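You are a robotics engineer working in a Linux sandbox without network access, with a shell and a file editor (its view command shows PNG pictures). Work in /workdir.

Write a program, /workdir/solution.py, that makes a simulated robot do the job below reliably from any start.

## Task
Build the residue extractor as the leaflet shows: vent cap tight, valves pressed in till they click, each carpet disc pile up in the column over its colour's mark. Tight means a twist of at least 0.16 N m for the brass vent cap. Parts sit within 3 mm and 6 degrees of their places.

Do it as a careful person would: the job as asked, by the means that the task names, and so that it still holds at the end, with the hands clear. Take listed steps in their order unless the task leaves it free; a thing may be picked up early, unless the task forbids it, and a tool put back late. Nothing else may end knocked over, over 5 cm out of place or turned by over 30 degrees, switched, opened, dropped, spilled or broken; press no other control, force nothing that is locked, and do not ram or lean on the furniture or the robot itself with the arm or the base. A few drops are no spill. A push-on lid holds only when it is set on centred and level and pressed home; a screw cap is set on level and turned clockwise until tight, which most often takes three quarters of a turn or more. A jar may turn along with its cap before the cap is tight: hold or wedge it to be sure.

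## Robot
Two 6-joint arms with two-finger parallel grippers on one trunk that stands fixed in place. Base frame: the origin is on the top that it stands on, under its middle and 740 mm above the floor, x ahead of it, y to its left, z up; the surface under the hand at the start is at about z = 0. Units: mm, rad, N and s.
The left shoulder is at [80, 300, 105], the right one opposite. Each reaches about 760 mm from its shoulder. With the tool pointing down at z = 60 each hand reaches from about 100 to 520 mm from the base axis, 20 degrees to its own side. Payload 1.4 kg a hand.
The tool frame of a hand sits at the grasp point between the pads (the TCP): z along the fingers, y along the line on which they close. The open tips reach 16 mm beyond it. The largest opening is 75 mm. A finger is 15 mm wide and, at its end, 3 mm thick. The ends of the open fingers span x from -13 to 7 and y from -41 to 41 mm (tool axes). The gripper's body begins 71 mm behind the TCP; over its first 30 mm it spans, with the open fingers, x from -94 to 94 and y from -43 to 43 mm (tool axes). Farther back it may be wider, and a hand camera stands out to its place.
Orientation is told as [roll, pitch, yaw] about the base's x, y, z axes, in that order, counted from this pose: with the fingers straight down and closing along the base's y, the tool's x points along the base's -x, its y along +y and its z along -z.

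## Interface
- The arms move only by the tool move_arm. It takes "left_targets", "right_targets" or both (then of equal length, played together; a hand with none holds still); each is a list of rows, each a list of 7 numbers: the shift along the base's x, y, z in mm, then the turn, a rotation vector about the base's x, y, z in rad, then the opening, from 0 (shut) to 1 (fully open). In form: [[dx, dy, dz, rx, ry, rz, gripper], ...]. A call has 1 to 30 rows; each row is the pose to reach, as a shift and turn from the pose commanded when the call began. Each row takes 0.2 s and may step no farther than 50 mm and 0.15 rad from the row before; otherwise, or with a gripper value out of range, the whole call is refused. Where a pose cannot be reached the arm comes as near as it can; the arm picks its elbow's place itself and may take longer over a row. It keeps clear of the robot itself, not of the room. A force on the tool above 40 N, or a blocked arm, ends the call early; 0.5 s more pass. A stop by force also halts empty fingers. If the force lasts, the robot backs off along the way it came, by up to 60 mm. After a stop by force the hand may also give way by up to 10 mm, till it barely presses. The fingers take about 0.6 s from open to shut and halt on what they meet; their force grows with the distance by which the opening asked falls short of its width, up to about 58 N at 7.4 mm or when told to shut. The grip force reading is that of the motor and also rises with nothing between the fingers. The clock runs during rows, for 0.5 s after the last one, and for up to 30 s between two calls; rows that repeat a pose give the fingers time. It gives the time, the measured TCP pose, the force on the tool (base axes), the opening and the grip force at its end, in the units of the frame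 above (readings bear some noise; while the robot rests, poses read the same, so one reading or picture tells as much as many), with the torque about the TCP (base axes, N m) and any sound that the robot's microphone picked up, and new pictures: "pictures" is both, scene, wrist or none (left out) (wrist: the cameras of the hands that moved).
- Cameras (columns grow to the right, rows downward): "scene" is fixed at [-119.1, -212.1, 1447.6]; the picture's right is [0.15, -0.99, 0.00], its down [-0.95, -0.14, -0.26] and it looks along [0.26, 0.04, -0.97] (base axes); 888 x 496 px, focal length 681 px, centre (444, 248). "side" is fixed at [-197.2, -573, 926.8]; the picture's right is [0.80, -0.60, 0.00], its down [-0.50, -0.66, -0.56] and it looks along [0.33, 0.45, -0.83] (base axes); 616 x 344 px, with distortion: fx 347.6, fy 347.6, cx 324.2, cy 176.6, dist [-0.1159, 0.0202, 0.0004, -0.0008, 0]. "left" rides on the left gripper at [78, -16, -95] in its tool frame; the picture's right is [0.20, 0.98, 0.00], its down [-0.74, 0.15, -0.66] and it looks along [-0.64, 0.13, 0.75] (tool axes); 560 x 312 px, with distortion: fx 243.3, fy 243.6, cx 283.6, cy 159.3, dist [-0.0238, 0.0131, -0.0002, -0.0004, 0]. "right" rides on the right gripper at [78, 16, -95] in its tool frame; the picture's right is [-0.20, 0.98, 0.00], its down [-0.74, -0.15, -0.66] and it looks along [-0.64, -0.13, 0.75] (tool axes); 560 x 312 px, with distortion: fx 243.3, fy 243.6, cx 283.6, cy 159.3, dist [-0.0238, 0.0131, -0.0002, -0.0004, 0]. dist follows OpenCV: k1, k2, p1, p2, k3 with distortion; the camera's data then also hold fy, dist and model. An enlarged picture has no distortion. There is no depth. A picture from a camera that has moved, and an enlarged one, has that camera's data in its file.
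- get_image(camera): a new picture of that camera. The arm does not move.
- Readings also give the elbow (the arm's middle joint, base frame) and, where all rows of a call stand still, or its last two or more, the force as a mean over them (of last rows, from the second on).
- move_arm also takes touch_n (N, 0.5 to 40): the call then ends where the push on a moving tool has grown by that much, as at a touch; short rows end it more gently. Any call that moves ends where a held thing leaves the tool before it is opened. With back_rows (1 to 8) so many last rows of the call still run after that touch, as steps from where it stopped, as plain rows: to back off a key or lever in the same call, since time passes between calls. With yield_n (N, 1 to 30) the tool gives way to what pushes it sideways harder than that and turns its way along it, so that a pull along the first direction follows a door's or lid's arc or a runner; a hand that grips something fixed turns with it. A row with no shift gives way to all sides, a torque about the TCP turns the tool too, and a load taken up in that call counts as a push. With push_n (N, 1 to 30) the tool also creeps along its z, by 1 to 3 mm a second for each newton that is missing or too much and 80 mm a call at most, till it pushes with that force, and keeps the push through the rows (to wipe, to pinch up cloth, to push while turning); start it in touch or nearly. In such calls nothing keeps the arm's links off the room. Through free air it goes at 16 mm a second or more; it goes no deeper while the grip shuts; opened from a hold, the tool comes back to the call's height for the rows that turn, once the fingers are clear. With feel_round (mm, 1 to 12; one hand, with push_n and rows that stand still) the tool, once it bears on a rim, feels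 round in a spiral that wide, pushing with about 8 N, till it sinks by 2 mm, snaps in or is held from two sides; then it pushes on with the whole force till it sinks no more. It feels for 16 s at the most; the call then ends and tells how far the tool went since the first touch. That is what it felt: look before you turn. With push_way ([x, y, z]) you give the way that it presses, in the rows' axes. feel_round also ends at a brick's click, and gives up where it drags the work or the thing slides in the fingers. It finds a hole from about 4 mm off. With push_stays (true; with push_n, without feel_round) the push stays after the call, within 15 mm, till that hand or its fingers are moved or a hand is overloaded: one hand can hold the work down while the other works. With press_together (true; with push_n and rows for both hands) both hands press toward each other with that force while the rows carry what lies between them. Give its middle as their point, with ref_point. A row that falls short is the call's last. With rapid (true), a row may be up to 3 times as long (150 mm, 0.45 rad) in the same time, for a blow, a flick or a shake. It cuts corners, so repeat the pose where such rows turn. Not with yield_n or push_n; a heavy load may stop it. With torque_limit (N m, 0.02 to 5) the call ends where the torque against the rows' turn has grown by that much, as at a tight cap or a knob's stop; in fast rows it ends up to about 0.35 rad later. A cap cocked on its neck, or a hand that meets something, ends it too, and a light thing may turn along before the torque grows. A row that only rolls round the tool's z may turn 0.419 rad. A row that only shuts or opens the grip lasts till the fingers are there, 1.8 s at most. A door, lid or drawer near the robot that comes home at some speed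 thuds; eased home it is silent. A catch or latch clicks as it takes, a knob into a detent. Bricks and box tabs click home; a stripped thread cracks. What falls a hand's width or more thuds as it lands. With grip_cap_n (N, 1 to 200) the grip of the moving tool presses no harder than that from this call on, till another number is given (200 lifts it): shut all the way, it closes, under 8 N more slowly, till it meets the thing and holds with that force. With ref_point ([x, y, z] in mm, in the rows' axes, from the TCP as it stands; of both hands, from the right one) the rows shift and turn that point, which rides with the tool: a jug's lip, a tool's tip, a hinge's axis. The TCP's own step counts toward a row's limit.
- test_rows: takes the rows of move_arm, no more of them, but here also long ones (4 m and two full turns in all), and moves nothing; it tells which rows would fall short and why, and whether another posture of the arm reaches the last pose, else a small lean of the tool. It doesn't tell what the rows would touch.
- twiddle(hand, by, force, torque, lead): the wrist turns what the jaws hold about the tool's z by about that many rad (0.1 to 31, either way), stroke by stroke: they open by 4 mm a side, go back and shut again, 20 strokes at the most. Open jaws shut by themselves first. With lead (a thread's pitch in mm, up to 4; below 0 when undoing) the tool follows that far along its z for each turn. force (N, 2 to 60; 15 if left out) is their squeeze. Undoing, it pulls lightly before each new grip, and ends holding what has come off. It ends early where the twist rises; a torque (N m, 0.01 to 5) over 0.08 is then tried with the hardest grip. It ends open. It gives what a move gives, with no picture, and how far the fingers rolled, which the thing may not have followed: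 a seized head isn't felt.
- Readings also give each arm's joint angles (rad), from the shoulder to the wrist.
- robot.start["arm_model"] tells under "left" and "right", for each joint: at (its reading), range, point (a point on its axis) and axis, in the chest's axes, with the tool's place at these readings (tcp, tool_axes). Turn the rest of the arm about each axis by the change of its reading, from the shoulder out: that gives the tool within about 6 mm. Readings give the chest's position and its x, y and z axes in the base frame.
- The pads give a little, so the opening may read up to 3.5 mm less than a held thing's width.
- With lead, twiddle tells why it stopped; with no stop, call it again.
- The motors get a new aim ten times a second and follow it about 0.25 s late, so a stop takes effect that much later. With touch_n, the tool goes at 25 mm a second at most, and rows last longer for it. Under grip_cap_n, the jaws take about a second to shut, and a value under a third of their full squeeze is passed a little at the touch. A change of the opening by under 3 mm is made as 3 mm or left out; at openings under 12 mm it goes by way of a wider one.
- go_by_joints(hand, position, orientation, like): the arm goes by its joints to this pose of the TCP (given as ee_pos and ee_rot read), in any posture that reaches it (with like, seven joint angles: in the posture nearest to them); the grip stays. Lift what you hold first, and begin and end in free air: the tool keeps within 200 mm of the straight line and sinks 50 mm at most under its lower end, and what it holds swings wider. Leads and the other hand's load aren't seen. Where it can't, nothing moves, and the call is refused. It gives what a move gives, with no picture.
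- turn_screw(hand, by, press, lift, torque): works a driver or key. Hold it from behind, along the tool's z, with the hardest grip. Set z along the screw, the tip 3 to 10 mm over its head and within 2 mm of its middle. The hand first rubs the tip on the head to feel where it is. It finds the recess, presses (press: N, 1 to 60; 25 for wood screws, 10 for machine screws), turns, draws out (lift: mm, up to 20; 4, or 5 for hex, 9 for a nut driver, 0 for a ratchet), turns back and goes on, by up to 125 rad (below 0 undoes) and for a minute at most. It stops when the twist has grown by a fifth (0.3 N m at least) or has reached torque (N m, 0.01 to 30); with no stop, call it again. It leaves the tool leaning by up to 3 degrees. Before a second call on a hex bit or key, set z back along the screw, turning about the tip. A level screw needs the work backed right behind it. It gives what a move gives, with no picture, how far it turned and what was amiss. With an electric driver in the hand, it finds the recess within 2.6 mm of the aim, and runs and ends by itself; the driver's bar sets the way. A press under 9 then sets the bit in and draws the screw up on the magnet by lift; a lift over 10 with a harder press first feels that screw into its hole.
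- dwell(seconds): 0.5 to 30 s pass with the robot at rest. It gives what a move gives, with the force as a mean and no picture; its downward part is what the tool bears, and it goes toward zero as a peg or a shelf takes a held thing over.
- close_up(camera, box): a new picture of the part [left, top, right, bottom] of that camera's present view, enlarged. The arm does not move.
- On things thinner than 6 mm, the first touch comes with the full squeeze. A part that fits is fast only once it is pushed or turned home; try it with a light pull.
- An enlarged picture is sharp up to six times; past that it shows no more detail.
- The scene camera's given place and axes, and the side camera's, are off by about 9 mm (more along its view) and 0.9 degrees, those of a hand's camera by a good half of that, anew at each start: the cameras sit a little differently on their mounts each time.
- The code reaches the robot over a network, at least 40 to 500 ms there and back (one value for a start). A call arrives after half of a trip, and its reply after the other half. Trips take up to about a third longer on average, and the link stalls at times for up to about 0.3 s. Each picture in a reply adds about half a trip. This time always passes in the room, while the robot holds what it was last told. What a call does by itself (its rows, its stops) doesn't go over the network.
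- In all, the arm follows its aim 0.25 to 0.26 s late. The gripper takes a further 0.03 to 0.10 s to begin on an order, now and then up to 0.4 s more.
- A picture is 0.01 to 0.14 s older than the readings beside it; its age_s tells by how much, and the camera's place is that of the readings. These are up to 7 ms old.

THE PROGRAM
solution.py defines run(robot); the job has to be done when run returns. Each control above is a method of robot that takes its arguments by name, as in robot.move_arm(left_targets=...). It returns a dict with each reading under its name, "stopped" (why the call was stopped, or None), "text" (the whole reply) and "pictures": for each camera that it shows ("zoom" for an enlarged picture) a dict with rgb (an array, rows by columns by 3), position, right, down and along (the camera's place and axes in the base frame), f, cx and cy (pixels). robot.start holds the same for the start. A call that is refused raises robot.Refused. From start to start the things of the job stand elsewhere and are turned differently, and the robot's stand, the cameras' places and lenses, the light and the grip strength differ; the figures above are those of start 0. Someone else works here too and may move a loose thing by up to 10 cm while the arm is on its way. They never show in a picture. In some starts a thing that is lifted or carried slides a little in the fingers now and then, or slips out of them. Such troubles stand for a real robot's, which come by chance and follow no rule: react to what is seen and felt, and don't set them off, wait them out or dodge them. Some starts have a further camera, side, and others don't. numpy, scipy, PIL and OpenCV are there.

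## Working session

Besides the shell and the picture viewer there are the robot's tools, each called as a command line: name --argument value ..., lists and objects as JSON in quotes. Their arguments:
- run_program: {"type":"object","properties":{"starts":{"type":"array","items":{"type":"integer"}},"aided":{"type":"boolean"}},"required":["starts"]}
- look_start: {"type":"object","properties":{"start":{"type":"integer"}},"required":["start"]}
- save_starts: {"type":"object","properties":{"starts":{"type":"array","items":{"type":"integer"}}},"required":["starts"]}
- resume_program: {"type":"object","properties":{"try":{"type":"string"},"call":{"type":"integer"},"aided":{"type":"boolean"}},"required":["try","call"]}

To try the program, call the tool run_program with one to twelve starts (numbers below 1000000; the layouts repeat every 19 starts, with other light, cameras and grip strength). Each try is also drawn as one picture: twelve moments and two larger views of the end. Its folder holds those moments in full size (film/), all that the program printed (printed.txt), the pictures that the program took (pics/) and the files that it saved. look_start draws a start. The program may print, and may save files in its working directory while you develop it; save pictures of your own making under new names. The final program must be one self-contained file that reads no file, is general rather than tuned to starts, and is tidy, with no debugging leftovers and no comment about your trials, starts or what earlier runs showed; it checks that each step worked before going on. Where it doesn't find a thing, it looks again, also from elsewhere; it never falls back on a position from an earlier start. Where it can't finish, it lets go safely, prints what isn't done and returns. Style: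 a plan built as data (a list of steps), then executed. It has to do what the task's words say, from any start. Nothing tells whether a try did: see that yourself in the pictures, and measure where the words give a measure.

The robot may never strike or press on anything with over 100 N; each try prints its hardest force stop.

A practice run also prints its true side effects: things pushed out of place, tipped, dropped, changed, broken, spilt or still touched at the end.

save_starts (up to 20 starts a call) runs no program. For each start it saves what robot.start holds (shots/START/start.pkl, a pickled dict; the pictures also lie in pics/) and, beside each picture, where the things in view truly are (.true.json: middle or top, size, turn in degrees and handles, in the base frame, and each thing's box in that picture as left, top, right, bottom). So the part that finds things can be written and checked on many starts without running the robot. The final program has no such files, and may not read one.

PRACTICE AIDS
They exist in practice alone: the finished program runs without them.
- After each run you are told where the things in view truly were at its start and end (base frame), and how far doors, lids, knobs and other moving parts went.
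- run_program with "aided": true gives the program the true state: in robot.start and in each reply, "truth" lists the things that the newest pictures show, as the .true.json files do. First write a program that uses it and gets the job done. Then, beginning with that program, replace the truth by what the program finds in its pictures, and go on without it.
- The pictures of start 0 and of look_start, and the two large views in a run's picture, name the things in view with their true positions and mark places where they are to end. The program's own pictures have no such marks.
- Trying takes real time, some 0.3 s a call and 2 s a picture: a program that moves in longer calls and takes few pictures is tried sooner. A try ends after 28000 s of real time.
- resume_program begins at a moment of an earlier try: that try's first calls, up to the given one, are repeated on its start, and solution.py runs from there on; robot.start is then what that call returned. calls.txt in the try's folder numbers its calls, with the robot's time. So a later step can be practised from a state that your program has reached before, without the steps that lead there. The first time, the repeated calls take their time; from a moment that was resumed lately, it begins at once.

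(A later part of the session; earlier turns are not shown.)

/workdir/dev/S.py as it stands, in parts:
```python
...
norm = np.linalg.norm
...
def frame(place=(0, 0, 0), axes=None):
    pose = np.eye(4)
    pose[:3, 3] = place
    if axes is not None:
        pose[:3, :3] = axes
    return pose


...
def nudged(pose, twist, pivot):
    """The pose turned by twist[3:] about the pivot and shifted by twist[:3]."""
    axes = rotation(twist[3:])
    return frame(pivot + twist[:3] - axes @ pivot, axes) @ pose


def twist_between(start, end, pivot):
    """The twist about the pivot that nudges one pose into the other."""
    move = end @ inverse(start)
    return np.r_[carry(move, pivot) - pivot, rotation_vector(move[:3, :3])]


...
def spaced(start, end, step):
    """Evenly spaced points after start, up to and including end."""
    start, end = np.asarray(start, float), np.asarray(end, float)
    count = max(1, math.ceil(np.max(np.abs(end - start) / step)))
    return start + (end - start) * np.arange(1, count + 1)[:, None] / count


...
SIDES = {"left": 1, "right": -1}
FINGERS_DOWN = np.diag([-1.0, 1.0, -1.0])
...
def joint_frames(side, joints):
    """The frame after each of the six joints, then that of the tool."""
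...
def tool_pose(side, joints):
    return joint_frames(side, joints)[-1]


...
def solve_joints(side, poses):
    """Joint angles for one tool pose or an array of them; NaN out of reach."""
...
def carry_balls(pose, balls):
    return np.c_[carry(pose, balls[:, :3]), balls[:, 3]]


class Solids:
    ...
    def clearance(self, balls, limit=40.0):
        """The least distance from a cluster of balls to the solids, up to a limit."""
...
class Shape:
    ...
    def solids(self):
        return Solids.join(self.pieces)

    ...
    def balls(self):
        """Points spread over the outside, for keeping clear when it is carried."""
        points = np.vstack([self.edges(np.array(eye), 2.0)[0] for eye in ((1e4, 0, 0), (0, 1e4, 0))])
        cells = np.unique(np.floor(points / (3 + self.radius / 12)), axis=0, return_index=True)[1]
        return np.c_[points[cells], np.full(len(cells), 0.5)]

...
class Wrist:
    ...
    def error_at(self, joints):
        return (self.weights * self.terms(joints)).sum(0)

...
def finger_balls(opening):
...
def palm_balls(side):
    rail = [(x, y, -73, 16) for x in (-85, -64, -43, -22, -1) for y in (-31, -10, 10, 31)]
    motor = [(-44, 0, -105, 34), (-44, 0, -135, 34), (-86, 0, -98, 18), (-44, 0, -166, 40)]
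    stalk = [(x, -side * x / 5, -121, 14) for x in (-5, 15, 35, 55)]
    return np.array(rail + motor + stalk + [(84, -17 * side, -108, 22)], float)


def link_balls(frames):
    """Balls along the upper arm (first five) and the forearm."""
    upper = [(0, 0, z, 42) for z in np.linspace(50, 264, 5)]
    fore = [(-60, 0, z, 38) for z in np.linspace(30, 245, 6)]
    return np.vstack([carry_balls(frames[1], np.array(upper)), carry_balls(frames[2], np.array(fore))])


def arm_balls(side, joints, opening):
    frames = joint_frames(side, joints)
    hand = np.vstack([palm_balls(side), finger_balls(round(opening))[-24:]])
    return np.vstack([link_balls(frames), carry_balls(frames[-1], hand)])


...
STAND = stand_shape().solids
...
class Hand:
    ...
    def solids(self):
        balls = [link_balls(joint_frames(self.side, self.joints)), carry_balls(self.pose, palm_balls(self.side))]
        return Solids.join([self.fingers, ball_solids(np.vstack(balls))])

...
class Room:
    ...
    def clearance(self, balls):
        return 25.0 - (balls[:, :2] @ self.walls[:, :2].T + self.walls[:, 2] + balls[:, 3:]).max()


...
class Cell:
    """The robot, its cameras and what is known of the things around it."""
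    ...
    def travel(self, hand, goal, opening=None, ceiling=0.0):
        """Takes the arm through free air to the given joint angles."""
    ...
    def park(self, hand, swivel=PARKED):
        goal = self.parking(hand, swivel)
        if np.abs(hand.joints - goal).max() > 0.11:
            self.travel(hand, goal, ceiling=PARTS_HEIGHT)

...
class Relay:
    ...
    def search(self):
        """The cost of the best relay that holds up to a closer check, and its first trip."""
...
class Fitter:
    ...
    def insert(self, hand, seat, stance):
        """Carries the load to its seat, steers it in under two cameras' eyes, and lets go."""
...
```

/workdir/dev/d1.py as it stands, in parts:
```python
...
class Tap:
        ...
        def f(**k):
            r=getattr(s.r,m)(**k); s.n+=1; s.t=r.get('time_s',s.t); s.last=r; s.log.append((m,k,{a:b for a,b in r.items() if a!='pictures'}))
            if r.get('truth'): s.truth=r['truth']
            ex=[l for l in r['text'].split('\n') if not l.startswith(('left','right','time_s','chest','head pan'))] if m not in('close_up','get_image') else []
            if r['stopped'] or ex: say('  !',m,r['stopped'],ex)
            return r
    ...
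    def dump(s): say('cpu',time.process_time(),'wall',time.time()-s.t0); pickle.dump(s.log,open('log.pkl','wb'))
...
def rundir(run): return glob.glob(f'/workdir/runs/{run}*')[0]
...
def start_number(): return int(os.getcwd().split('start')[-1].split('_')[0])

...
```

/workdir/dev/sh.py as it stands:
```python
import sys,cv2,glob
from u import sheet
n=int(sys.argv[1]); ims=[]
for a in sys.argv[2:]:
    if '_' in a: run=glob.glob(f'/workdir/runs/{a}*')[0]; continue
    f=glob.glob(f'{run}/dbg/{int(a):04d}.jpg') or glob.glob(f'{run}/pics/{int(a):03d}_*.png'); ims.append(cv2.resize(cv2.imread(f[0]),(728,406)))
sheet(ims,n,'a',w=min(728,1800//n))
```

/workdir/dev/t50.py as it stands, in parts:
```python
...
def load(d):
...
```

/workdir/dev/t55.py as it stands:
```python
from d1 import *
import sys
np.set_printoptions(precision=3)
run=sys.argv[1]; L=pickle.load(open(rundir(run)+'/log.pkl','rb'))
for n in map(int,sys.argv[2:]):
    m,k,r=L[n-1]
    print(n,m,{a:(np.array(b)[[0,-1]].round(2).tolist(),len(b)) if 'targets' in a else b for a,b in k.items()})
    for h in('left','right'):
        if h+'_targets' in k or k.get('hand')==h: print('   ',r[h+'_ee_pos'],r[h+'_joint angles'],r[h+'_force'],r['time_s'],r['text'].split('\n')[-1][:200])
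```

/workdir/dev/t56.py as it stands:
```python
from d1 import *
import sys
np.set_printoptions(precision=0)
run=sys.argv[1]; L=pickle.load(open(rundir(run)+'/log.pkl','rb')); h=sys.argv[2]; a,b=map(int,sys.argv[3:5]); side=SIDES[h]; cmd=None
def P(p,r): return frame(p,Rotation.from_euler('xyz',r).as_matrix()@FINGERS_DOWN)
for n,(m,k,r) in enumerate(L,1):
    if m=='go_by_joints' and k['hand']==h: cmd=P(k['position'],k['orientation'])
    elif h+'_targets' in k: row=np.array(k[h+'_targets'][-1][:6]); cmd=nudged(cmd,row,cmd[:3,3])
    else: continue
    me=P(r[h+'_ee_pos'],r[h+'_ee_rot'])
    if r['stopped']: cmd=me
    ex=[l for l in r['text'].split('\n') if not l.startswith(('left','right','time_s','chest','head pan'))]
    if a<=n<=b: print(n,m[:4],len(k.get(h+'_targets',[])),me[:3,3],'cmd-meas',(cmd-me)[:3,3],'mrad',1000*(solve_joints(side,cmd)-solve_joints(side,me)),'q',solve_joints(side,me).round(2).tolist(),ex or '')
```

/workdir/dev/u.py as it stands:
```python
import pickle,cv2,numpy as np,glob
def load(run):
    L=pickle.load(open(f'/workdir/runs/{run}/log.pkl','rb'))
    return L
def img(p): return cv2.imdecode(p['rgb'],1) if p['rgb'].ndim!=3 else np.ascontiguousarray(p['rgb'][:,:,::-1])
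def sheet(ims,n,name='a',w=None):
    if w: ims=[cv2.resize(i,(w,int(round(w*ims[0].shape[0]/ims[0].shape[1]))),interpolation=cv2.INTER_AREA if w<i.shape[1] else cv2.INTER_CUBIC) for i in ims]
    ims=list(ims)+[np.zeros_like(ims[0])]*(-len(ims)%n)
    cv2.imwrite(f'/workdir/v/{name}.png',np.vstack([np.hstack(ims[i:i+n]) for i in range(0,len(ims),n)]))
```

```bash
cd /workdir/dev; python t56.py 019_start221 left 158 198; python t55.py 019_start221 175 176 177 178 181 182 183 185 186 187 | cut -c1-200;  python sh.py 2 019_start221 179 188 171 198
```

```text
160 move 17 [453. 237.  57.] cmd-meas [ 1. -0.  3.] mrad [ 0. -5. -6.  5.  1. -3.] q [-0.09, 0.12, 2.07, 0.3, 0.26, 0.39] 
163 move 9 [450. 238.  20.] cmd-meas [ 2.  0. -1.] mrad [  2.   4.   1. -11.   1.   1.] q [-0.09, 0.17, 2.18, 0.14, 0.26, 0.39] 
165 move 2 [450. 238.  20.] cmd-meas [ 2.  0. -1.] mrad [ 1.  6. -1. -8. -1.  0.] q [-0.09, 0.17, 2.18, 0.14, 0.26, 0.4] 
166 move 2 [450. 238.  20.] cmd-meas [ 3.  1. -1.] mrad [  3.   8.  -3. -11.  -3.   0.] q [-0.09, 0.18, 2.18, 0.14, 0.25, 0.4] 
167 move 2 [451. 240.  20.] cmd-meas [ 3.  0. -1.] mrad [ -2.   8.  -2. -12.  -7.  -2.] q [-0.09, 0.18, 2.18, 0.14, 0.26, 0.4] 
168 move 6 [452. 239.  52.] cmd-meas [3. 0. 8.] mrad [  2. -14. -11.   5.  -0.  -1.] q [-0.09, 0.12, 2.09, 0.28, 0.25, 0.4] 
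169 move 24 [ 286. -198.  134.] cmd-meas [ 6. -2.  2.] mrad [  8.   2.  -3. -19.   0.   3.] q [-1.17, 0.6, 1.12, 0.69, -0.11, -0.05] 
175 move 2 [ 287. -197.  134.] cmd-meas [ 5. -3.  2.] mrad [  6.   1.   1. -22.  -2.   1.] q [-1.17, 0.61, 1.12, 0.7, -0.11, -0.05] 
176 move 13 [ 287. -196.  217.] cmd-meas [ 2. -2.  2.] mrad [  1.   0.  -3. -10.  -4.  -2.] q [-1.17, 0.74, 0.56, 1.11, -0.11, -0.05] 
178 move 10 [ 221. -281.   68.] cmd-meas [ 1. -3.  4.] mrad [  0.   6. -19.   0.   1.   2.] q [-1.28, 0.86, 0.96, 0.58, 0.16, 0.26] 
181 move 10 [ 219. -283.   32.] cmd-meas [ 1. -2. -0.] mrad [  0.  11. -19.   5.  -1.   2.] q [-1.28, 0.93, 0.96, 0.56, 0.16, 0.25] 
182 move 2 [ 220. -285.   34.] cmd-meas [ 1. -1. -2.] mrad [  0.  11. -12.   3.   0.   1.] q [-1.28, 0.93, 0.95, 0.56, 0.15, 0.25] 
183 move 7 [ 221. -285.   65.] cmd-meas [ 0. -1.  9.] mrad [ -0.  -3. -24.  15.  -2.  -1.] q [-1.28, 0.94, 0.82, 0.69, 0.16, 0.26] 
185 move 30 [259. 439. 167.] cmd-meas [-11.  -1.  -5.] mrad [ 15. -17.  18.  23. -15. -12.] q [0.57, -0.53, 2.13, 0.89, -0.05, 0.03] 
186 move 2 [260. 439. 166.] cmd-meas [-0.  1. -0.] mrad [ 7.  2. -0. -0.  4.  1.] q [0.57, -0.53, 2.13, 0.89, -0.05, 0.03] 
197 move 22 [259. -94. 170.] cmd-meas [-1.  1.  1.] mrad [-3. -3. -1.  5. -4. -4.] q [-1.24, 0.1, 1.75, 0.53, -0.18, 0.82] 
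175 move_arm {'left_targets': ([[0.0, 0.0, -0.0, 0.0, 0.0, 0.0, 0.0], [0.0, 0.0, -0.0, 0.0, 0.0, 0.0, 0.0]], 2), 'grip_cap_n': 20}
    [286.8, -197.3, 134.3] [1.171, 0.606, 0.0, 1.121, 0.696, 1.679, 0.051] [0.2, 0.4, -0.4] 283.6 chest axes: [[1.0, 0.0, 0.0], [0.0, 1.0, 0.0], [0.0, 0.0, 1.0]]
176 move_arm {'left_targets': ([[-1.87, 0.79, 1.29, 0.03, 0.01, -0.0, 0.0], [-2.37, 1.96, 82.6, -0.01, -0.0, -0.0, 0.0]], 13), 'grip_cap_n': 20}
    [287.3, -196.3, 216.8] [1.169, 0.738, 0.0, 0.562, 1.107, 1.677, 0.049] [-2.7, 7.1, -5.2] 286.8 chest axes: [[1.0, 0.0, 0.0], [0.0, 1.0, 0.0], [0.0, 0.0, 1.0]]
177 move_arm {'right_targets': ([[3.41, -11.25, -9.36, -0.07, 0.0, -0.03, 1.0], [39.68, -175.37, -23.04, -0.81, -0.01, -0.52, 1.0]], 13)}
    [252.3, -431.0, 157.7] [-0.59, -0.545, 0.0, 2.159, 0.915, 1.564, -0.068] [-1.0, -1.3, -0.5] 290.1 chest axes: [[1.0, 0.0, 0.0], [0.0, 1.0, 0.0], [0.0, 0.0, 1.0]]
178 move_arm {'left_targets': ([[-6.9, -16.57, -21.31, 0.01, 0.0, -0.07, 0.0], [-67.57, -86.48, -147.36, -0.0, -0.02, -0.52, 0.0]], 10), 'grip_cap_n': 20}
    [220.8, -281.0, 68.2] [1.276, 0.862, 0.0, 0.958, 0.583, 1.412, -0.262] [-1.2, 3.9, -0.9] 292.9 chest axes: [[1.0, 0.0, 0.0], [0.0, 1.0, 0.0], [0.0, 0.0, 1.0]]
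181 move_arm {'left_targets': ([[-3.66, -6.32, -15.03, -0.0, -0.0, -0.01, 0.0], [-1.57, -1.38, -39.78, 0.05, 0.02, 0.0, 0.0]], 10), 'grip_cap_n': 20}
    [219.0, -283.4, 32.0] [1.279, 0.932, 0.0, 0.955, 0.559, 1.415, -0.255] [-0.9, 4.6, -1.0] 296.1 chest axes: [[1.0, 0.0, 0.0], [0.0, 1.0, 0.0], [0.0, 0.0, 1.0]]
182 move_arm {'left_targets': ([[-0.0, 0.0, -0.0, 0.0, 0.0, 0.0, 0.53], [-0.0, 0.0, -0.0, 0.0, 0.0, 0.0, 0.53]], 2), 'grip_cap_n': 20}
    [219.7, -284.7, 34.3] [1.279, 0.932, 0.0, 0.948, 0.56, 1.415, -0.257] [-1.1, 5.7, -0.1] 297.1 chest axes: [[1.0, 0.0, 0.0], [0.0, 1.0, 0.0], [0.0, 0.0, 1.0]]
183 move_arm {'left_targets': ([[1.68, -0.66, 24.71, -0.02, -0.01, 0.0, 0.53], [1.58, -0.33, 42.23, -0.01, -0.0, 0.0, 0.53]], 7), 'grip_cap_n': 20}
    [221.4, -284.8, 65.3] [1.278, 0.937, 0.0, 0.815, 0.691, 1.415, -0.257] [-0.4, 4.0, -1.7] 299.1 chest axes: [[1.0, 0.0, 0.0], [0.0, 1.0, 0.0], [0.0, 0.0, 1.0]]
185 move_arm {'left_targets': ([[33.09, 21.79, 5.47, 0.02, 0.0, 0.08, 0.53], [26.3, 724.48, 87.27, 0.06, 0.11, 2.19, 0.53]], 30), 'grip_cap_n': 20}
    [258.9, 438.9, 166.7] [-0.572, -0.531, 0.0, 2.133, 0.894, 1.62, -0.024] [2.7, 0.5, 3.5] 306.1 chest axes: [[1.0, 0.0, 0.0], [0.0, 1.0, 0.0], [0.0, 0.0, 1.0]]
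186 move_arm {'left_targets': ([[0.0, 0.0, 0.0, 0.0, 0.0, 0.0, 0.53], [11.14, 1.2, 4.74, 0.01, -0.02, -0.03, 0.53]], 2), 'grip_cap_n': 20}
    [259.5, 438.6, 166.5] [-0.571, -0.531, 0.0, 2.135, 0.892, 1.616, -0.026] [-0.7, -1.0, -1.0] 307.2 chest axes: [[1.0, 0.0, 0.0], [0.0, 1.0, 0.0], [0.0, 0.0, 1.0]]
187 move_arm {'right_targets': ([[-4.96, 28.41, -28.18, 0.07, 0.09, 0.0, 0.58], [-42.21, 147.74, -102.3, 0.16, 0.32, 0.06, 0.58]], 11)}
    [210.0, -284.9, 56.4] [0.14, -0.496, 0.0, 2.45, 1.007, 1.747, 0.571] [1.3, -1.2, -0.2] 310.1 chest axes: [[1.0, 0.0, 0.0], [0.0, 1.0, 0.0], [0.0, 0.0, 1.0]]
```

View /workdir/v/a.png

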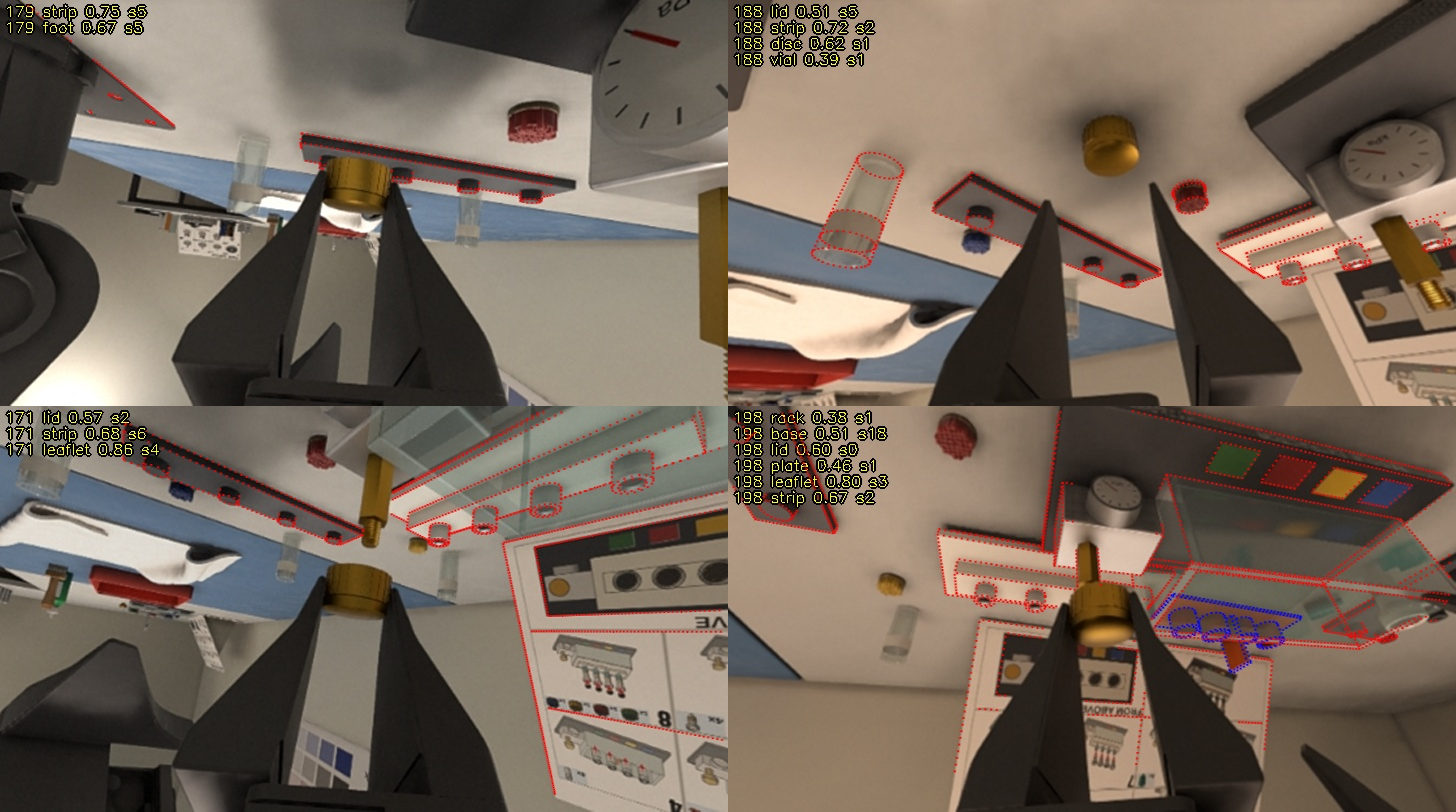

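View /workdir/runs/019_start221/film.png

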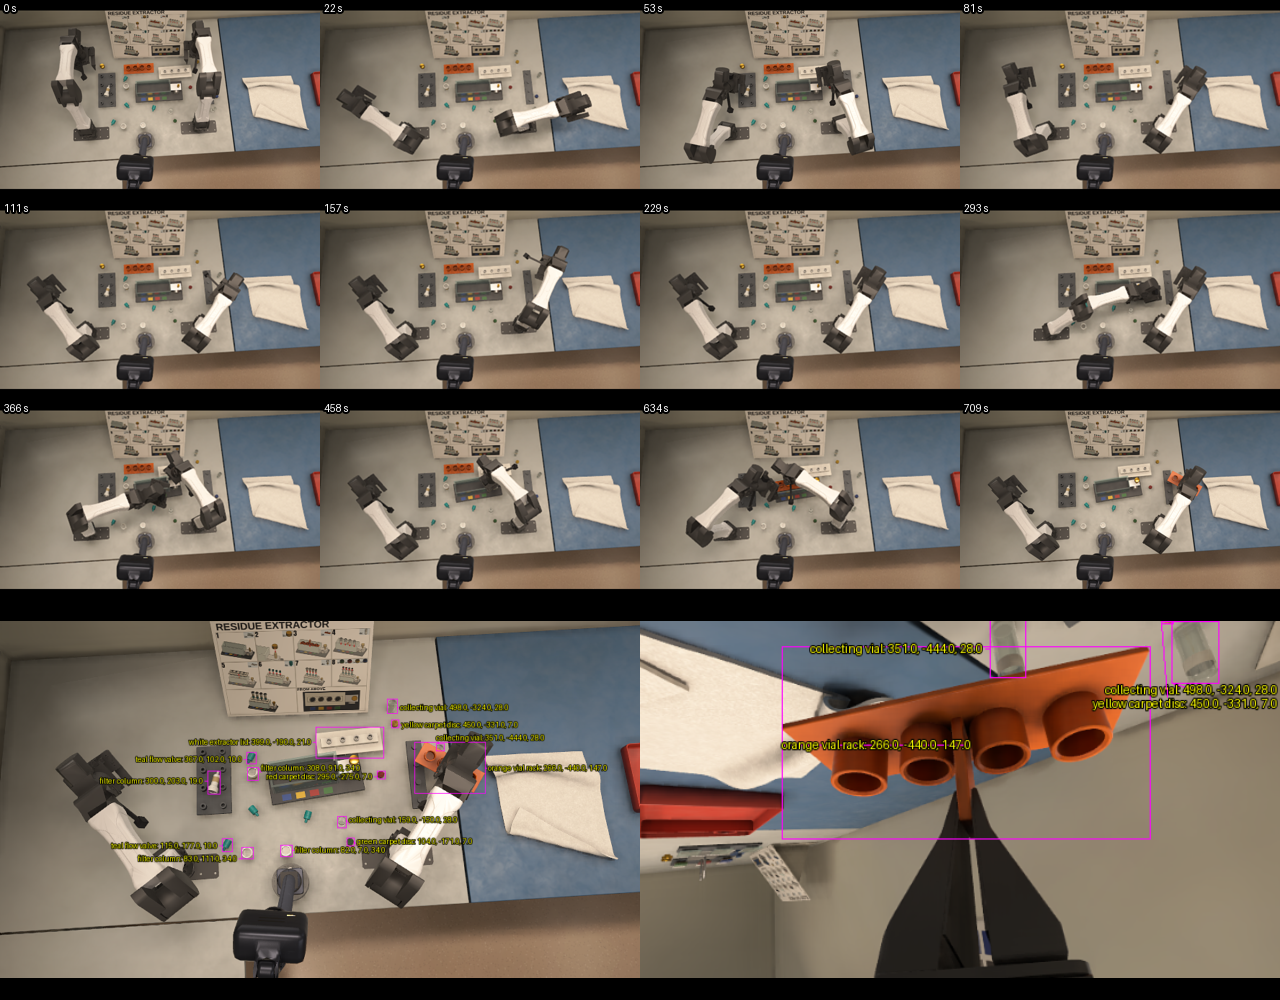

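```bash
cd /workdir/dev; cat > t58.py <<'E'
from d1 import *
import sys
np.set_printoptions(precision=0)
run=sys.argv[1]; L=pickle.load(open(rundir(run)+'/log.pkl','rb')); want=list(map(int,sys.argv[2:])); cmd={}
def P(p,r): return frame(p,Rotation.from_euler('xyz',r).as_matrix()@FINGERS_DOWN)
snaps=sorted(int(f[-8:-4]) for f in glob.glob(rundir(run)+'/snap/*.pkl'))
for n,(m,k,r) in enumerate(L,1):
  for h in SIDES:
    if m=='go_by_joints' and k['hand']==h: cmd[h]=P(k['position'],k['orientation'])
    elif h+'_targets' in k:
        rows=[nudged(cmd[h],np.array(row[:6]),cmd[h][:3,3]) for row in k[h+'_targets']]
        if n in want:
            c=pickle.load(open(rundir(run)+f'/snap/{max(s for s in snaps if s<n):04d}.pkl','rb'))[0]; H=c.hands[h=='right']
            print('call',n,h)
            for p in [cmd[h]]+rows:
                q=solve_joints(H.side,p); q=q+H.wrist.error_at(q); fr=joint_frames(H.side,q); out=[]
                for name,balls in(('fing',carry_balls(fr[-1],finger_balls(round(r[h+'_opening'])))),('palm',carry_balls(fr[-1],palm_balls(H.side))),('link',link_balls(fr)[4:])):
                    d,t=min(((t.solids.clearance(balls,60),t.kind) for t in c.things if not t.held),key=lambda x:x[0]); out.append(f'{name} {d:.0f} {t if d<60 else ""}')
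                print('  ',fr[-1][:3,3],q.round(2).tolist(),*out)
        cmd[h]=P(r[h+'_ee_pos'],r[h+'_ee_rot']) if r['stopped'] else rows[-1]
E
python t58.py 019_start221 178 185 187 | head -50
```

```text
call 178 left
   [ 290. -195.  205.] [-1.15, 0.74, 0.6, 1.09, -0.06, -0.08] fing 60  palm 60  link 60 
   [ 283. -211.  183.] [-1.16, 0.76, 0.65, 1.02, -0.02, -0.04] fing 60  palm 60  link 60 
   [ 275. -225.  162.] [-1.18, 0.79, 0.69, 0.96, 0.01, -0.0] fing 55 base palm 60  link 60 
   [ 262. -243.  133.] [-1.2, 0.81, 0.77, 0.86, 0.07, 0.06] fing 36 base palm 60  link 60 
   [ 247. -258.  103.] [-1.22, 0.84, 0.84, 0.75, 0.12, 0.12] fing 33 base palm 45 base link 60 
   [ 231. -270.   74.] [-1.24, 0.86, 0.92, 0.65, 0.17, 0.19] fing 40 base palm 21 vial link 60 
   [ 218. -277.   52.] [-1.26, 0.88, 0.97, 0.58, 0.21, 0.23] fing 42 base palm 9 vial link 60 
   [ 214. -279.   44.] [-1.27, 0.89, 0.99, 0.55, 0.23, 0.25] fing 39 base palm 8 vial link 60 
   [ 214. -279.   44.] [-1.27, 0.89, 0.99, 0.55, 0.23, 0.25] fing 39 base palm 8 vial link 60 
   [ 214. -279.   44.] [-1.27, 0.89, 0.99, 0.55, 0.23, 0.25] fing 39 base palm 8 vial link 60 
   [ 222. -277.   59.] [-1.26, 0.87, 0.97, 0.58, 0.21, 0.23] fing 45 disc palm 12 vial link 60 
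call 185 left
   [ 224. -278.   62.] [-1.26, 0.93, 0.83, 0.7, 0.19, 0.23] fing 29 cap palm 12 vial link 60 
   [ 257. -256.   68.] [-1.2, 0.88, 0.88, 0.71, 0.18, 0.22] fing 15 base palm 6 base link 60 
   [ 287. -232.   74.] [-1.14, 0.84, 0.94, 0.72, 0.16, 0.2] fing 9 base palm -2 base link 60 
   [ 313. -212.   83.] [-1.08, 0.79, 0.98, 0.72, 0.16, 0.2] fing 3 base palm 8 base link 60 
   [ 337. -189.   93.] [-1.03, 0.75, 1.02, 0.73, 0.15, 0.19] fing 11 base palm 20 base link 60 
   [ 358. -166.  102.] [-0.97, 0.71, 1.05, 0.73, 0.15, 0.18] fing 20 base palm 31 base link 60 
   [ 378. -141.  110.] [-0.92, 0.66, 1.09, 0.74, 0.14, 0.18] fing 28 base palm 35 base link 60 
   [ 396. -116.  118.] [-0.86, 0.62, 1.13, 0.75, 0.13, 0.17] fing 47 base palm 44 base link 60 
   [412. -89. 126.] [-0.81, 0.57, 1.17, 0.75, 0.13, 0.16] fing 60  palm 52 base link 60 
   [426. -62. 133.] [-0.75, 0.53, 1.21, 0.76, 0.12, 0.16] fing 60  palm 59 base link 60 
   [438. -34. 140.] [-0.7, 0.49, 1.25, 0.77, 0.12, 0.15] fing 60  palm 60  link 60 
   [447.  -6. 147.] [-0.64, 0.44, 1.28, 0.77, 0.11, 0.14] fing 60  palm 60  link 60 
   [455.  22. 153.] [-0.59, 0.4, 1.32, 0.78, 0.11, 0.13] fing 60  palm 60  link 60 
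   [460.  50. 158.] [-0.53, 0.36, 1.36, 0.78, 0.1, 0.13] fing 60  palm 60  link 60 
   [464.  78. 163.] [-0.48, 0.31, 1.4, 0.79, 0.09, 0.12] fing 60  palm 60  link 60 
   [465. 106. 168.] [-0.43, 0.27, 1.44, 0.8, 0.09, 0.11] fing 60  palm 60  link 60 
   [464. 133. 172.] [-0.37, 0.22, 1.48, 0.8, 0.08, 0.11] fing 60  palm 60  link 60 
   [462. 160. 175.] [-0.32, 0.18, 1.51, 0.81, 0.08, 0.1] fing 60  palm 60  link 60 
   [458. 185. 178.] [-0.26, 0.14, 1.55, 0.82, 0.07, 0.09] fing 60  palm 60  link 60 
   [452. 210. 181.] [-0.21, 0.09, 1.59, 0.82, 0.07, 0.09] fing 60  palm 60  link 60 
   [445. 234. 183.] [-0.15, 0.05, 1.63, 0.83, 0.06, 0.08] fing 60  palm 60  link 60 
   [436. 257. 185.] [-0.1, 0.01, 1.67, 0.83, 0.05, 0.07] fing 60  palm 60  link 60 
   [426. 279. 186.] [-0.04, -0.04, 1.7, 0.84, 0.05, 0.07] fing 60  palm 60  link 60 
   [402. 319. 186.] [0.07, -0.13, 1.78, 0.85, 0.04, 0.05] fing 60  palm 60  link 60 
   [375. 353. 185.] [0.18, -0.21, 1.86, 0.87, 0.03, 0.04] fing 60  palm 60  link 60 
   [345. 382. 182.] [0.28, -0.3, 1.93, 0.88, 0.01, 0.03] fing 60  palm 60  link 60 
   [313. 405. 177.] [0.39, -0.39, 2.01, 0.89, 0.0, 0.01] fing 60  palm 60  link 60 
   [280. 423. 169.] [0.5, -0.48, 2.09, 0.9, -0.01, -0.0] fing 60  palm 60  link 60 
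   [255. 432. 163.] [0.59, -0.54, 2.14, 0.91, -0.02, -0.01] fing 60  palm 60  link 60 
   [247. 435. 161.] [0.61, -0.56, 2.16, 0.92, -0.02, -0.01] fing 60  palm 60  link 60 
   [247. 435. 161.] [0.61, -0.56, 2.16, 0.92, -0.02, -0.01] fing 60  palm 60  link 60 
call 187 right
   [ 257. -433.  162.] [-0.59, -0.54, 2.15, 0.89, -0.0, -0.0] fing 60  palm 60  link 60 
   [ 254. -404.  134.] [-0.48, -0.53, 2.22, 0.92, 0.04, 0.1] fing 60  palm 60  link 60 
   [ 253. -379.  118.] [-0.38, -0.52, 2.26, 0.94, 0.07, 0.19] fing 60  palm 60  link 60 
   [ 250. -356.  103.] [-0.27, -0.52, 2.3, 0.95, 0.09, 0.28] fing 59 vial palm 60  link 60 
   [ 243. -334.   89.] [-0.16, -0.51, 2.34, 0.96, 0.12, 0.38] fing 54 vial palm 60  link 60 
```

```bash
cd /workdir/dev; cat > e1.py <<'E'
from d1 import *
import d1
def go(robot):
    tap=Tap(robot); c=Cell(tap); h=c.hands[1]; rng=np.random.default_rng(start_number()); out=[]
    c.park(c.hands[0]); c.travel(h,np.array([0.6,-0.3,1.9,1.2,0,0]))
    o=tool_pose(h.side,h.aim)
    while len(out)<400:
        q=np.array([rng.uniform(0.3,2.5),rng.uniform(-.9,.7),rng.uniform(1.2,3.0),rng.uniform(-.8,1.5),rng.uniform(-.7,.7),rng.uniform(-2,2)])
        p=tool_pose(h.side,q); balls=arm_balls(h.side,q,40); d=STAND.clearance(balls[5:],200)
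        if not(10<p[2,3]<200 and (balls[:,2]-balls[:,3]).min()>0 and -10<d<90): continue
        qs=spaced(h.aim,q,np.abs(q-h.aim).max()/11.9)
        rows=[[*twist_between(o,tool_pose(h.side,x),o[:3,3]).tolist(),.55] for x in qs]
        try: r=robot.test_rows(right_targets=rows); t=r['text']
        except robot.Refused as e: t='REFUSED '+str(e)
        out.append((qs,t))
    pickle.dump(out,open('probe.pkl','wb')); tap.dump()
E
cat > /workdir/solution.py <<'E'
import sys; sys.path.insert(0,'/workdir/dev')
import e1
def run(robot): e1.go(robot)
E
```

```text
(no output)
```

run_program --starts '[0]'

```text
start 0: the program ran to its end; ended at 48 s after 404 calls; force stops 0; side effects: none; picture: runs/020_start0/film.png
truly, at the start (base frame, mm): orange vial rack middle [435.0, -8.0, 31.0], turned -83.0 degrees; white extractor lid middle [452.0, -270.0, 21.0], turned -80.0 degrees; collecting vial middle [157.0, -217.0, 28.0], turned -144.0 degrees; filter column middle [489.0, 264.0, 34.0], turned -159.0 degrees; blue carpet disc middle [206.0, -507.0, 7.0], turned -50.0 degrees; collecting vial middle [134.0, -425.0, 28.0], turned 143.0 degrees; filter column middle [402.0, 263.0, 34.0], turned 126.0 degrees; yellow carpet disc middle [401.0, -402.0, 10.0], turned -180.0 degrees; collecting vial middle [139.0, -99.0, 28.0], turned 180.0 degrees; filter column middle [222.0, 36.0, 34.0], turned -166.0 degrees; red carpet disc middle [454.0, -411.0, 7.0], turned -65.0 degrees; collecting vial middle [244.0, -337.0, 28.0], turned -111.0 degrees; filter column middle [95.0, 114.0, 34.0], turned 6.0 degrees; green carpet disc middle [420.0, -458.0, 7.0], turned 37.0 degrees; teal flow valve middle [179.0, -35.0, 10.0], turned -144.0 degrees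; teal flow valve middle [318.0, 69.0, 10.0], turned -85.0 degrees
truly, at the end (base frame, mm): orange vial rack middle [435.0, -8.0, 31.0], turned -83.0 degrees; white extractor lid middle [452.0, -270.0, 21.0], turned -80.0 degrees; collecting vial middle [157.0, -217.0, 28.0], turned -144.0 degrees; filter column middle [489.0, 264.0, 34.0], turned -159.0 degrees; blue carpet disc middle [206.0, -507.0, 7.0], turned -50.0 degrees; collecting vial middle [134.0, -425.0, 28.0], turned 143.0 degrees; filter column middle [402.0, 263.0, 34.0], turned 126.0 degrees; yellow carpet disc middle [401.0, -402.0, 10.0], turned -180.0 degrees; collecting vial middle [139.0, -99.0, 28.0], turned 180.0 degrees; filter column middle [222.0, 36.0, 34.0], turned -166.0 degrees; red carpet disc middle [454.0, -411.0, 7.0], turned -65.0 degrees; collecting vial middle [244.0, -337.0, 28.0], turned -111.0 degrees; filter column middle [95.0, 114.0, 34.0], turned 6.0 degrees; green carpet disc middle [420.0, -458.0, 7.0], turned 37.0 degrees; teal flow valve middle [179.0, -35.0, 10.0], turned -144.0 degrees; teal flow valve middle [318.0, 69.0, 10.0], turned -85.0 degrees
```

```bash
cd /workdir/dev; python - <<'E'
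import pickle,re,collections
P=pickle.load(open('/workdir/runs/020_start0/probe.pkl','rb'))
C=collections.Counter(re.sub(r'[-\d.]+','#',t) for _,t in P)
for t,n in C.most_common(8): print(n,t[:600],'\n')
for _,t in P[:6]: print(t[:500],'\n')
E
```

```text
269 every row is in reach 

29 right hand would fall short: row #, #, #, #, #, # (row #: the arm would meet the robot's body; short by # mm and # rad; another posture of the arm reaches the last pose) 

19 right hand would fall short: row #, #, #, #, # (row #: the arm would meet the robot's body; short by # mm and # rad; another posture of the arm reaches the last pose) 

9 right hand would fall short: row # (row #: the arm would meet the robot's body; short by # mm and # rad; no clear posture reaches the last pose from here; it does with the tool turned by [#, #, #] rad about the base axes) 

8 right hand would fall short: row #, #, #, # (row #: the arm would meet the robot's body; short by # mm and # rad; no clear posture reaches the last pose from here; it does with the tool turned by [#, #, #] rad about the base axes) 

7 right hand would fall short: row #, # (row #: the arm would meet the robot's body; short by # mm and # rad; no clear posture reaches the last pose from here; it does with the tool turned by [#, #, #] rad about the base axes) 

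6 right hand would fall short: row #, #, #, # (row #: the arm would meet the robot's body; short by # mm and # rad; another posture of the arm reaches the last pose) 

6 right hand would fall short: row #, #, # (row #: the arm would meet the robot's body; short by # mm and # rad; no clear posture reaches the last pose from here; it does with the tool turned by [#, #, #] rad about the base axes) 

every row is in reach 

right hand would fall short: row 7, 8, 9, 10, 11, 12 (row 7: the arm would meet the robot's body; short by 49.0 mm and 0.035 rad; another posture of the arm reaches the last pose) 

every row is in reach 

right hand would fall short: row 8, 9, 10, 11, 12 (row 8: the arm would meet the robot's body; short by 21.0 mm and 0.122 rad; another posture of the arm reaches the last pose) 

every row is in reach 

right hand would fall short: row 9, 10, 11, 12 (row 9: the arm would meet the robot's body; short by 21.0 mm and 0.175 rad; another posture of the arm reaches the last pose) 
```

```bash
cd /workdir/dev; cat > t59.py <<'E'
from d1 import *
import re
P=pickle.load(open('/workdir/runs/020_start0/probe.pkl','rb'))
good=[];bad=[]
for qs,t in P:
    if t.startswith('every'): good+=list(qs); continue
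    m=re.search(r'\(row (\d+): ([^;]*);',t)
    if not m: print(t); continue
    k=int(m[1]); good+=list(qs[:k-1])
    if 'body' in m[2]: bad.append(qs[k-1])
    else: print(m[2])
print(len(good),len(bad))
def feats(q):
    fr=joint_frames(-1,q); G=dict(fing=carry_balls(fr[-1],finger_balls(41)),rail=carry_balls(fr[-1],palm_balls(-1)[:20]),motor=carry_balls(fr[-1],palm_balls(-1)[20:24]),cam=carry_balls(fr[-1],palm_balls(-1)[24:]),fore=link_balls(fr)[5:])
    return [(norm(b[:,:2],axis=1)-b[:,3]).min() for b in G.values()]
Fg=np.array([feats(q) for q in good]); Fb=np.array([feats(q) for q in bad])
print('good min',Fg.min(0), np.percentile(Fg,[.5,2],axis=0))
o=np.argsort(-Fb.min(1))
for i in o[:40]: print(Fb[i].round(),tool_pose(-1,bad[i])[:3,3].round(),bad[i].round(2))
print(np.percentile(Fb.min(1),[0,10,50,90,100]))
pickle.dump((good,bad),open('gb.pkl','wb'))
E
python t59.py
```

```text
the arm would meet the other arm
the arm would meet the other arm
the arm would meet the other arm
the arm would meet the other arm
the arm would meet the other arm
the arm would meet the other arm
the arm would meet the other arm
joint 6 at its end (1 is at the shoulder)
the arm would meet the other arm
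4243 122
good min [ -8.83 -10.39 -34.61 -16.94 -29.1 ] [[20.39 18.42 32.51 22.43 23.76]
 [44.08 42.42 53.42 55.6  62.43]]
[201. 197. 220. 290. 244.] [ 141. -246.   54.] [ 0.6  -0.39  2.44  1.27 -0.2  -0.96]
[286. 268. 253. 183. 248.] [ 161. -275.   29.] [ 0.56 -0.15  2.44  1.32  0.45  1.73]
[178. 191. 233. 168. 249.] [ 113. -168.   47.] [ 0.55 -0.66  2.65  0.97 -0.36  0.69]
[168. 164. 192. 228. 192.] [ 132. -213.   28.] [ 0.92  0.27  2.22  1.27 -0.07 -0.37]
[180. 176. 211. 149. 213.] [ 109. -180.   42.] [ 0.82 -0.48  2.53  1.06 -0.08  0.85]
[182. 170. 152. 186. 149.] [ -23. -238.   39.] [ 2.23 -0.47  2.53  1.19 -0.39 -1.09]
[148. 151. 185. 163. 200.] [  44. -170.   82.] [ 0.91 -0.5   2.48  1.24 -0.39  0.78]
[214. 214. 251. 142. 252.] [ 127. -193.   48.] [ 0.52 -0.48  2.52  1.14 -0.13  1.05]
[164. 170. 211. 140. 224.] [  70. -176.   85.] [ 0.75 -0.54  2.46  1.31 -0.3   0.97]
[140. 139. 154. 179. 166.] [ -79. -188.   79.] [ 1.74 -0.69  2.63  1.07 -0.51  1.7 ]
[132. 119. 126. 206. 171.] [ 163. -164.   36.] [ 1.59 -0.66  2.76  0.75  0.46 -0.91]
[119. 126. 161. 206. 188.] [  76. -160.   45.] [ 0.94  0.05  2.31  1.18 -0.53 -0.38]
[121. 114. 118. 205. 147.] [ 113. -174.   48.] [ 1.21 -0.37  2.42  1.15 -0.21 -1.15]
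[114. 115. 149. 194. 160.] [ -11. -192.  105.] [ 1.19 -0.46  2.45  1.33 -0.6   0.34]
[109. 108. 118. 203. 168.] [  81. -142.   20.] [ 1.07 -0.3   2.53  0.94 -0.58 -1.15]
[128. 115. 114. 117.  96.] [  45. -175.   65.] [ 2.12 -0.22  2.34  1.41  0.05 -1.65]
[117. 101.  96. 156.  95.] [ 115. -191.   69.] [ 1.32  0.17  2.14  1.42  0.1  -0.24]
[ 91. 103. 131. 171. 187.] [ -18. -127.   47.] [ 1.31 -0.68  2.79  0.63 -0.58  0.91]
[ 98.  89. 105. 178. 138.] [ -36. -187.   86.] [ 1.95 -0.55  2.39  1.09 -0.3  -0.04]
[ 90.  81.  82. 168. 121.] [ 109. -147.   71.] [ 1.62 -0.47  2.42  1.01  0.26 -0.34]
[44. 46. 65. 99. 87.] [ 36. -85. 155.] [ 1.93 -0.32  1.99  1.28  0.1  -1.  ]
[ 44.  42.  74. 113. 103.] [122. -71.  64.] [ 1.87 -0.32  2.56  0.66  0.58 -1.31]
[41. 45. 67. 95. 90.] [ 15. -76.  64.] [ 1.44 -0.21  2.31  0.87 -0.27  0.77]
[ 89.  70.  60. 135.  40.] [  63. -180.   87.] [ 1.82 -0.13  2.21  1.37  0.16 -0.12]
[56. 46. 40. 98. 43.] [126. -83.  20.] [ 1.5   0.27  2.04  1.05  0.24 -0.29]
[40. 39. 55. 88. 64.] [ 84. -65.  90.] [ 1.76 -0.25  2.22  1.07  0.15 -1.56]
[ 38.  48.  71. 103. 107.] [ 62. -20.  91.] [ 1.36 -0.26  2.25  0.64 -0.28  0.21]
[ 48.  38.  56. 130. 103.] [ -77. -121.  130.] [ 1.82 -0.42  2.23  1.03 -0.33  0.99]
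[37. 39. 72. 77. 88.] [ 25. -64.  79.] [ 1.4  -0.15  2.2   0.98 -0.24  1.  ]
[ 33.  33.  66. 113. 151.] [-45. -61. 141.] [ 1.82 -0.62  2.37  0.6  -0.35 -0.36]
[60. 51. 82. 32. 49.] [ -6. 100. 119.] [ 1.49  0.35  1.56  0.97 -0.41  0.97]
[ 30.  65.  92. 129. 182.] [ 21. -53.  71.] [ 1.71 -0.77  2.74  0.39 -0.27 -1.28]
[35. 30. 32. 76. 35.] [  8. -92. 149.] [ 1.83 -0.14  1.84  1.42 -0.19 -0.95]
[ 85.  73.  50. 109.  30.] [  25. -162.   77.] [ 1.83 -0.09  2.16  1.38 -0.22 -1.02]
[30. 29. 50. 91. 56.] [ 79. -79.  63.] [ 1.81 -0.19  2.28  0.99  0.19 -1.19]
[116. 101.  59. 116.  28.] [  -1. -184.   28.] [ 1.78  0.01  2.33  1.26 -0.46 -1.4 ]
[ 28.  26.  49. 126.  98.] [ 40. -99.  89.] [ 2.01 -0.33  2.28  1.03  0.6   0.8 ]
[ 38.  26.  38. 116.  83.] [ -53. -117.  112.] [ 1.73 -0.33  2.22  1.03 -0.37  0.62]
[66. 57. 76. 25. 74.] [ 41. -87. 121.] [ 1.52 -0.22  2.03  1.41  0.06  1.93]
[ 38.  25.  40. 102.  28.] [  20. -131.   89.] [ 1.63 -0.06  2.07  1.37 -0.39 -0.96]
[-30.62 -12.07  10.74 114.16 196.9 ]
```

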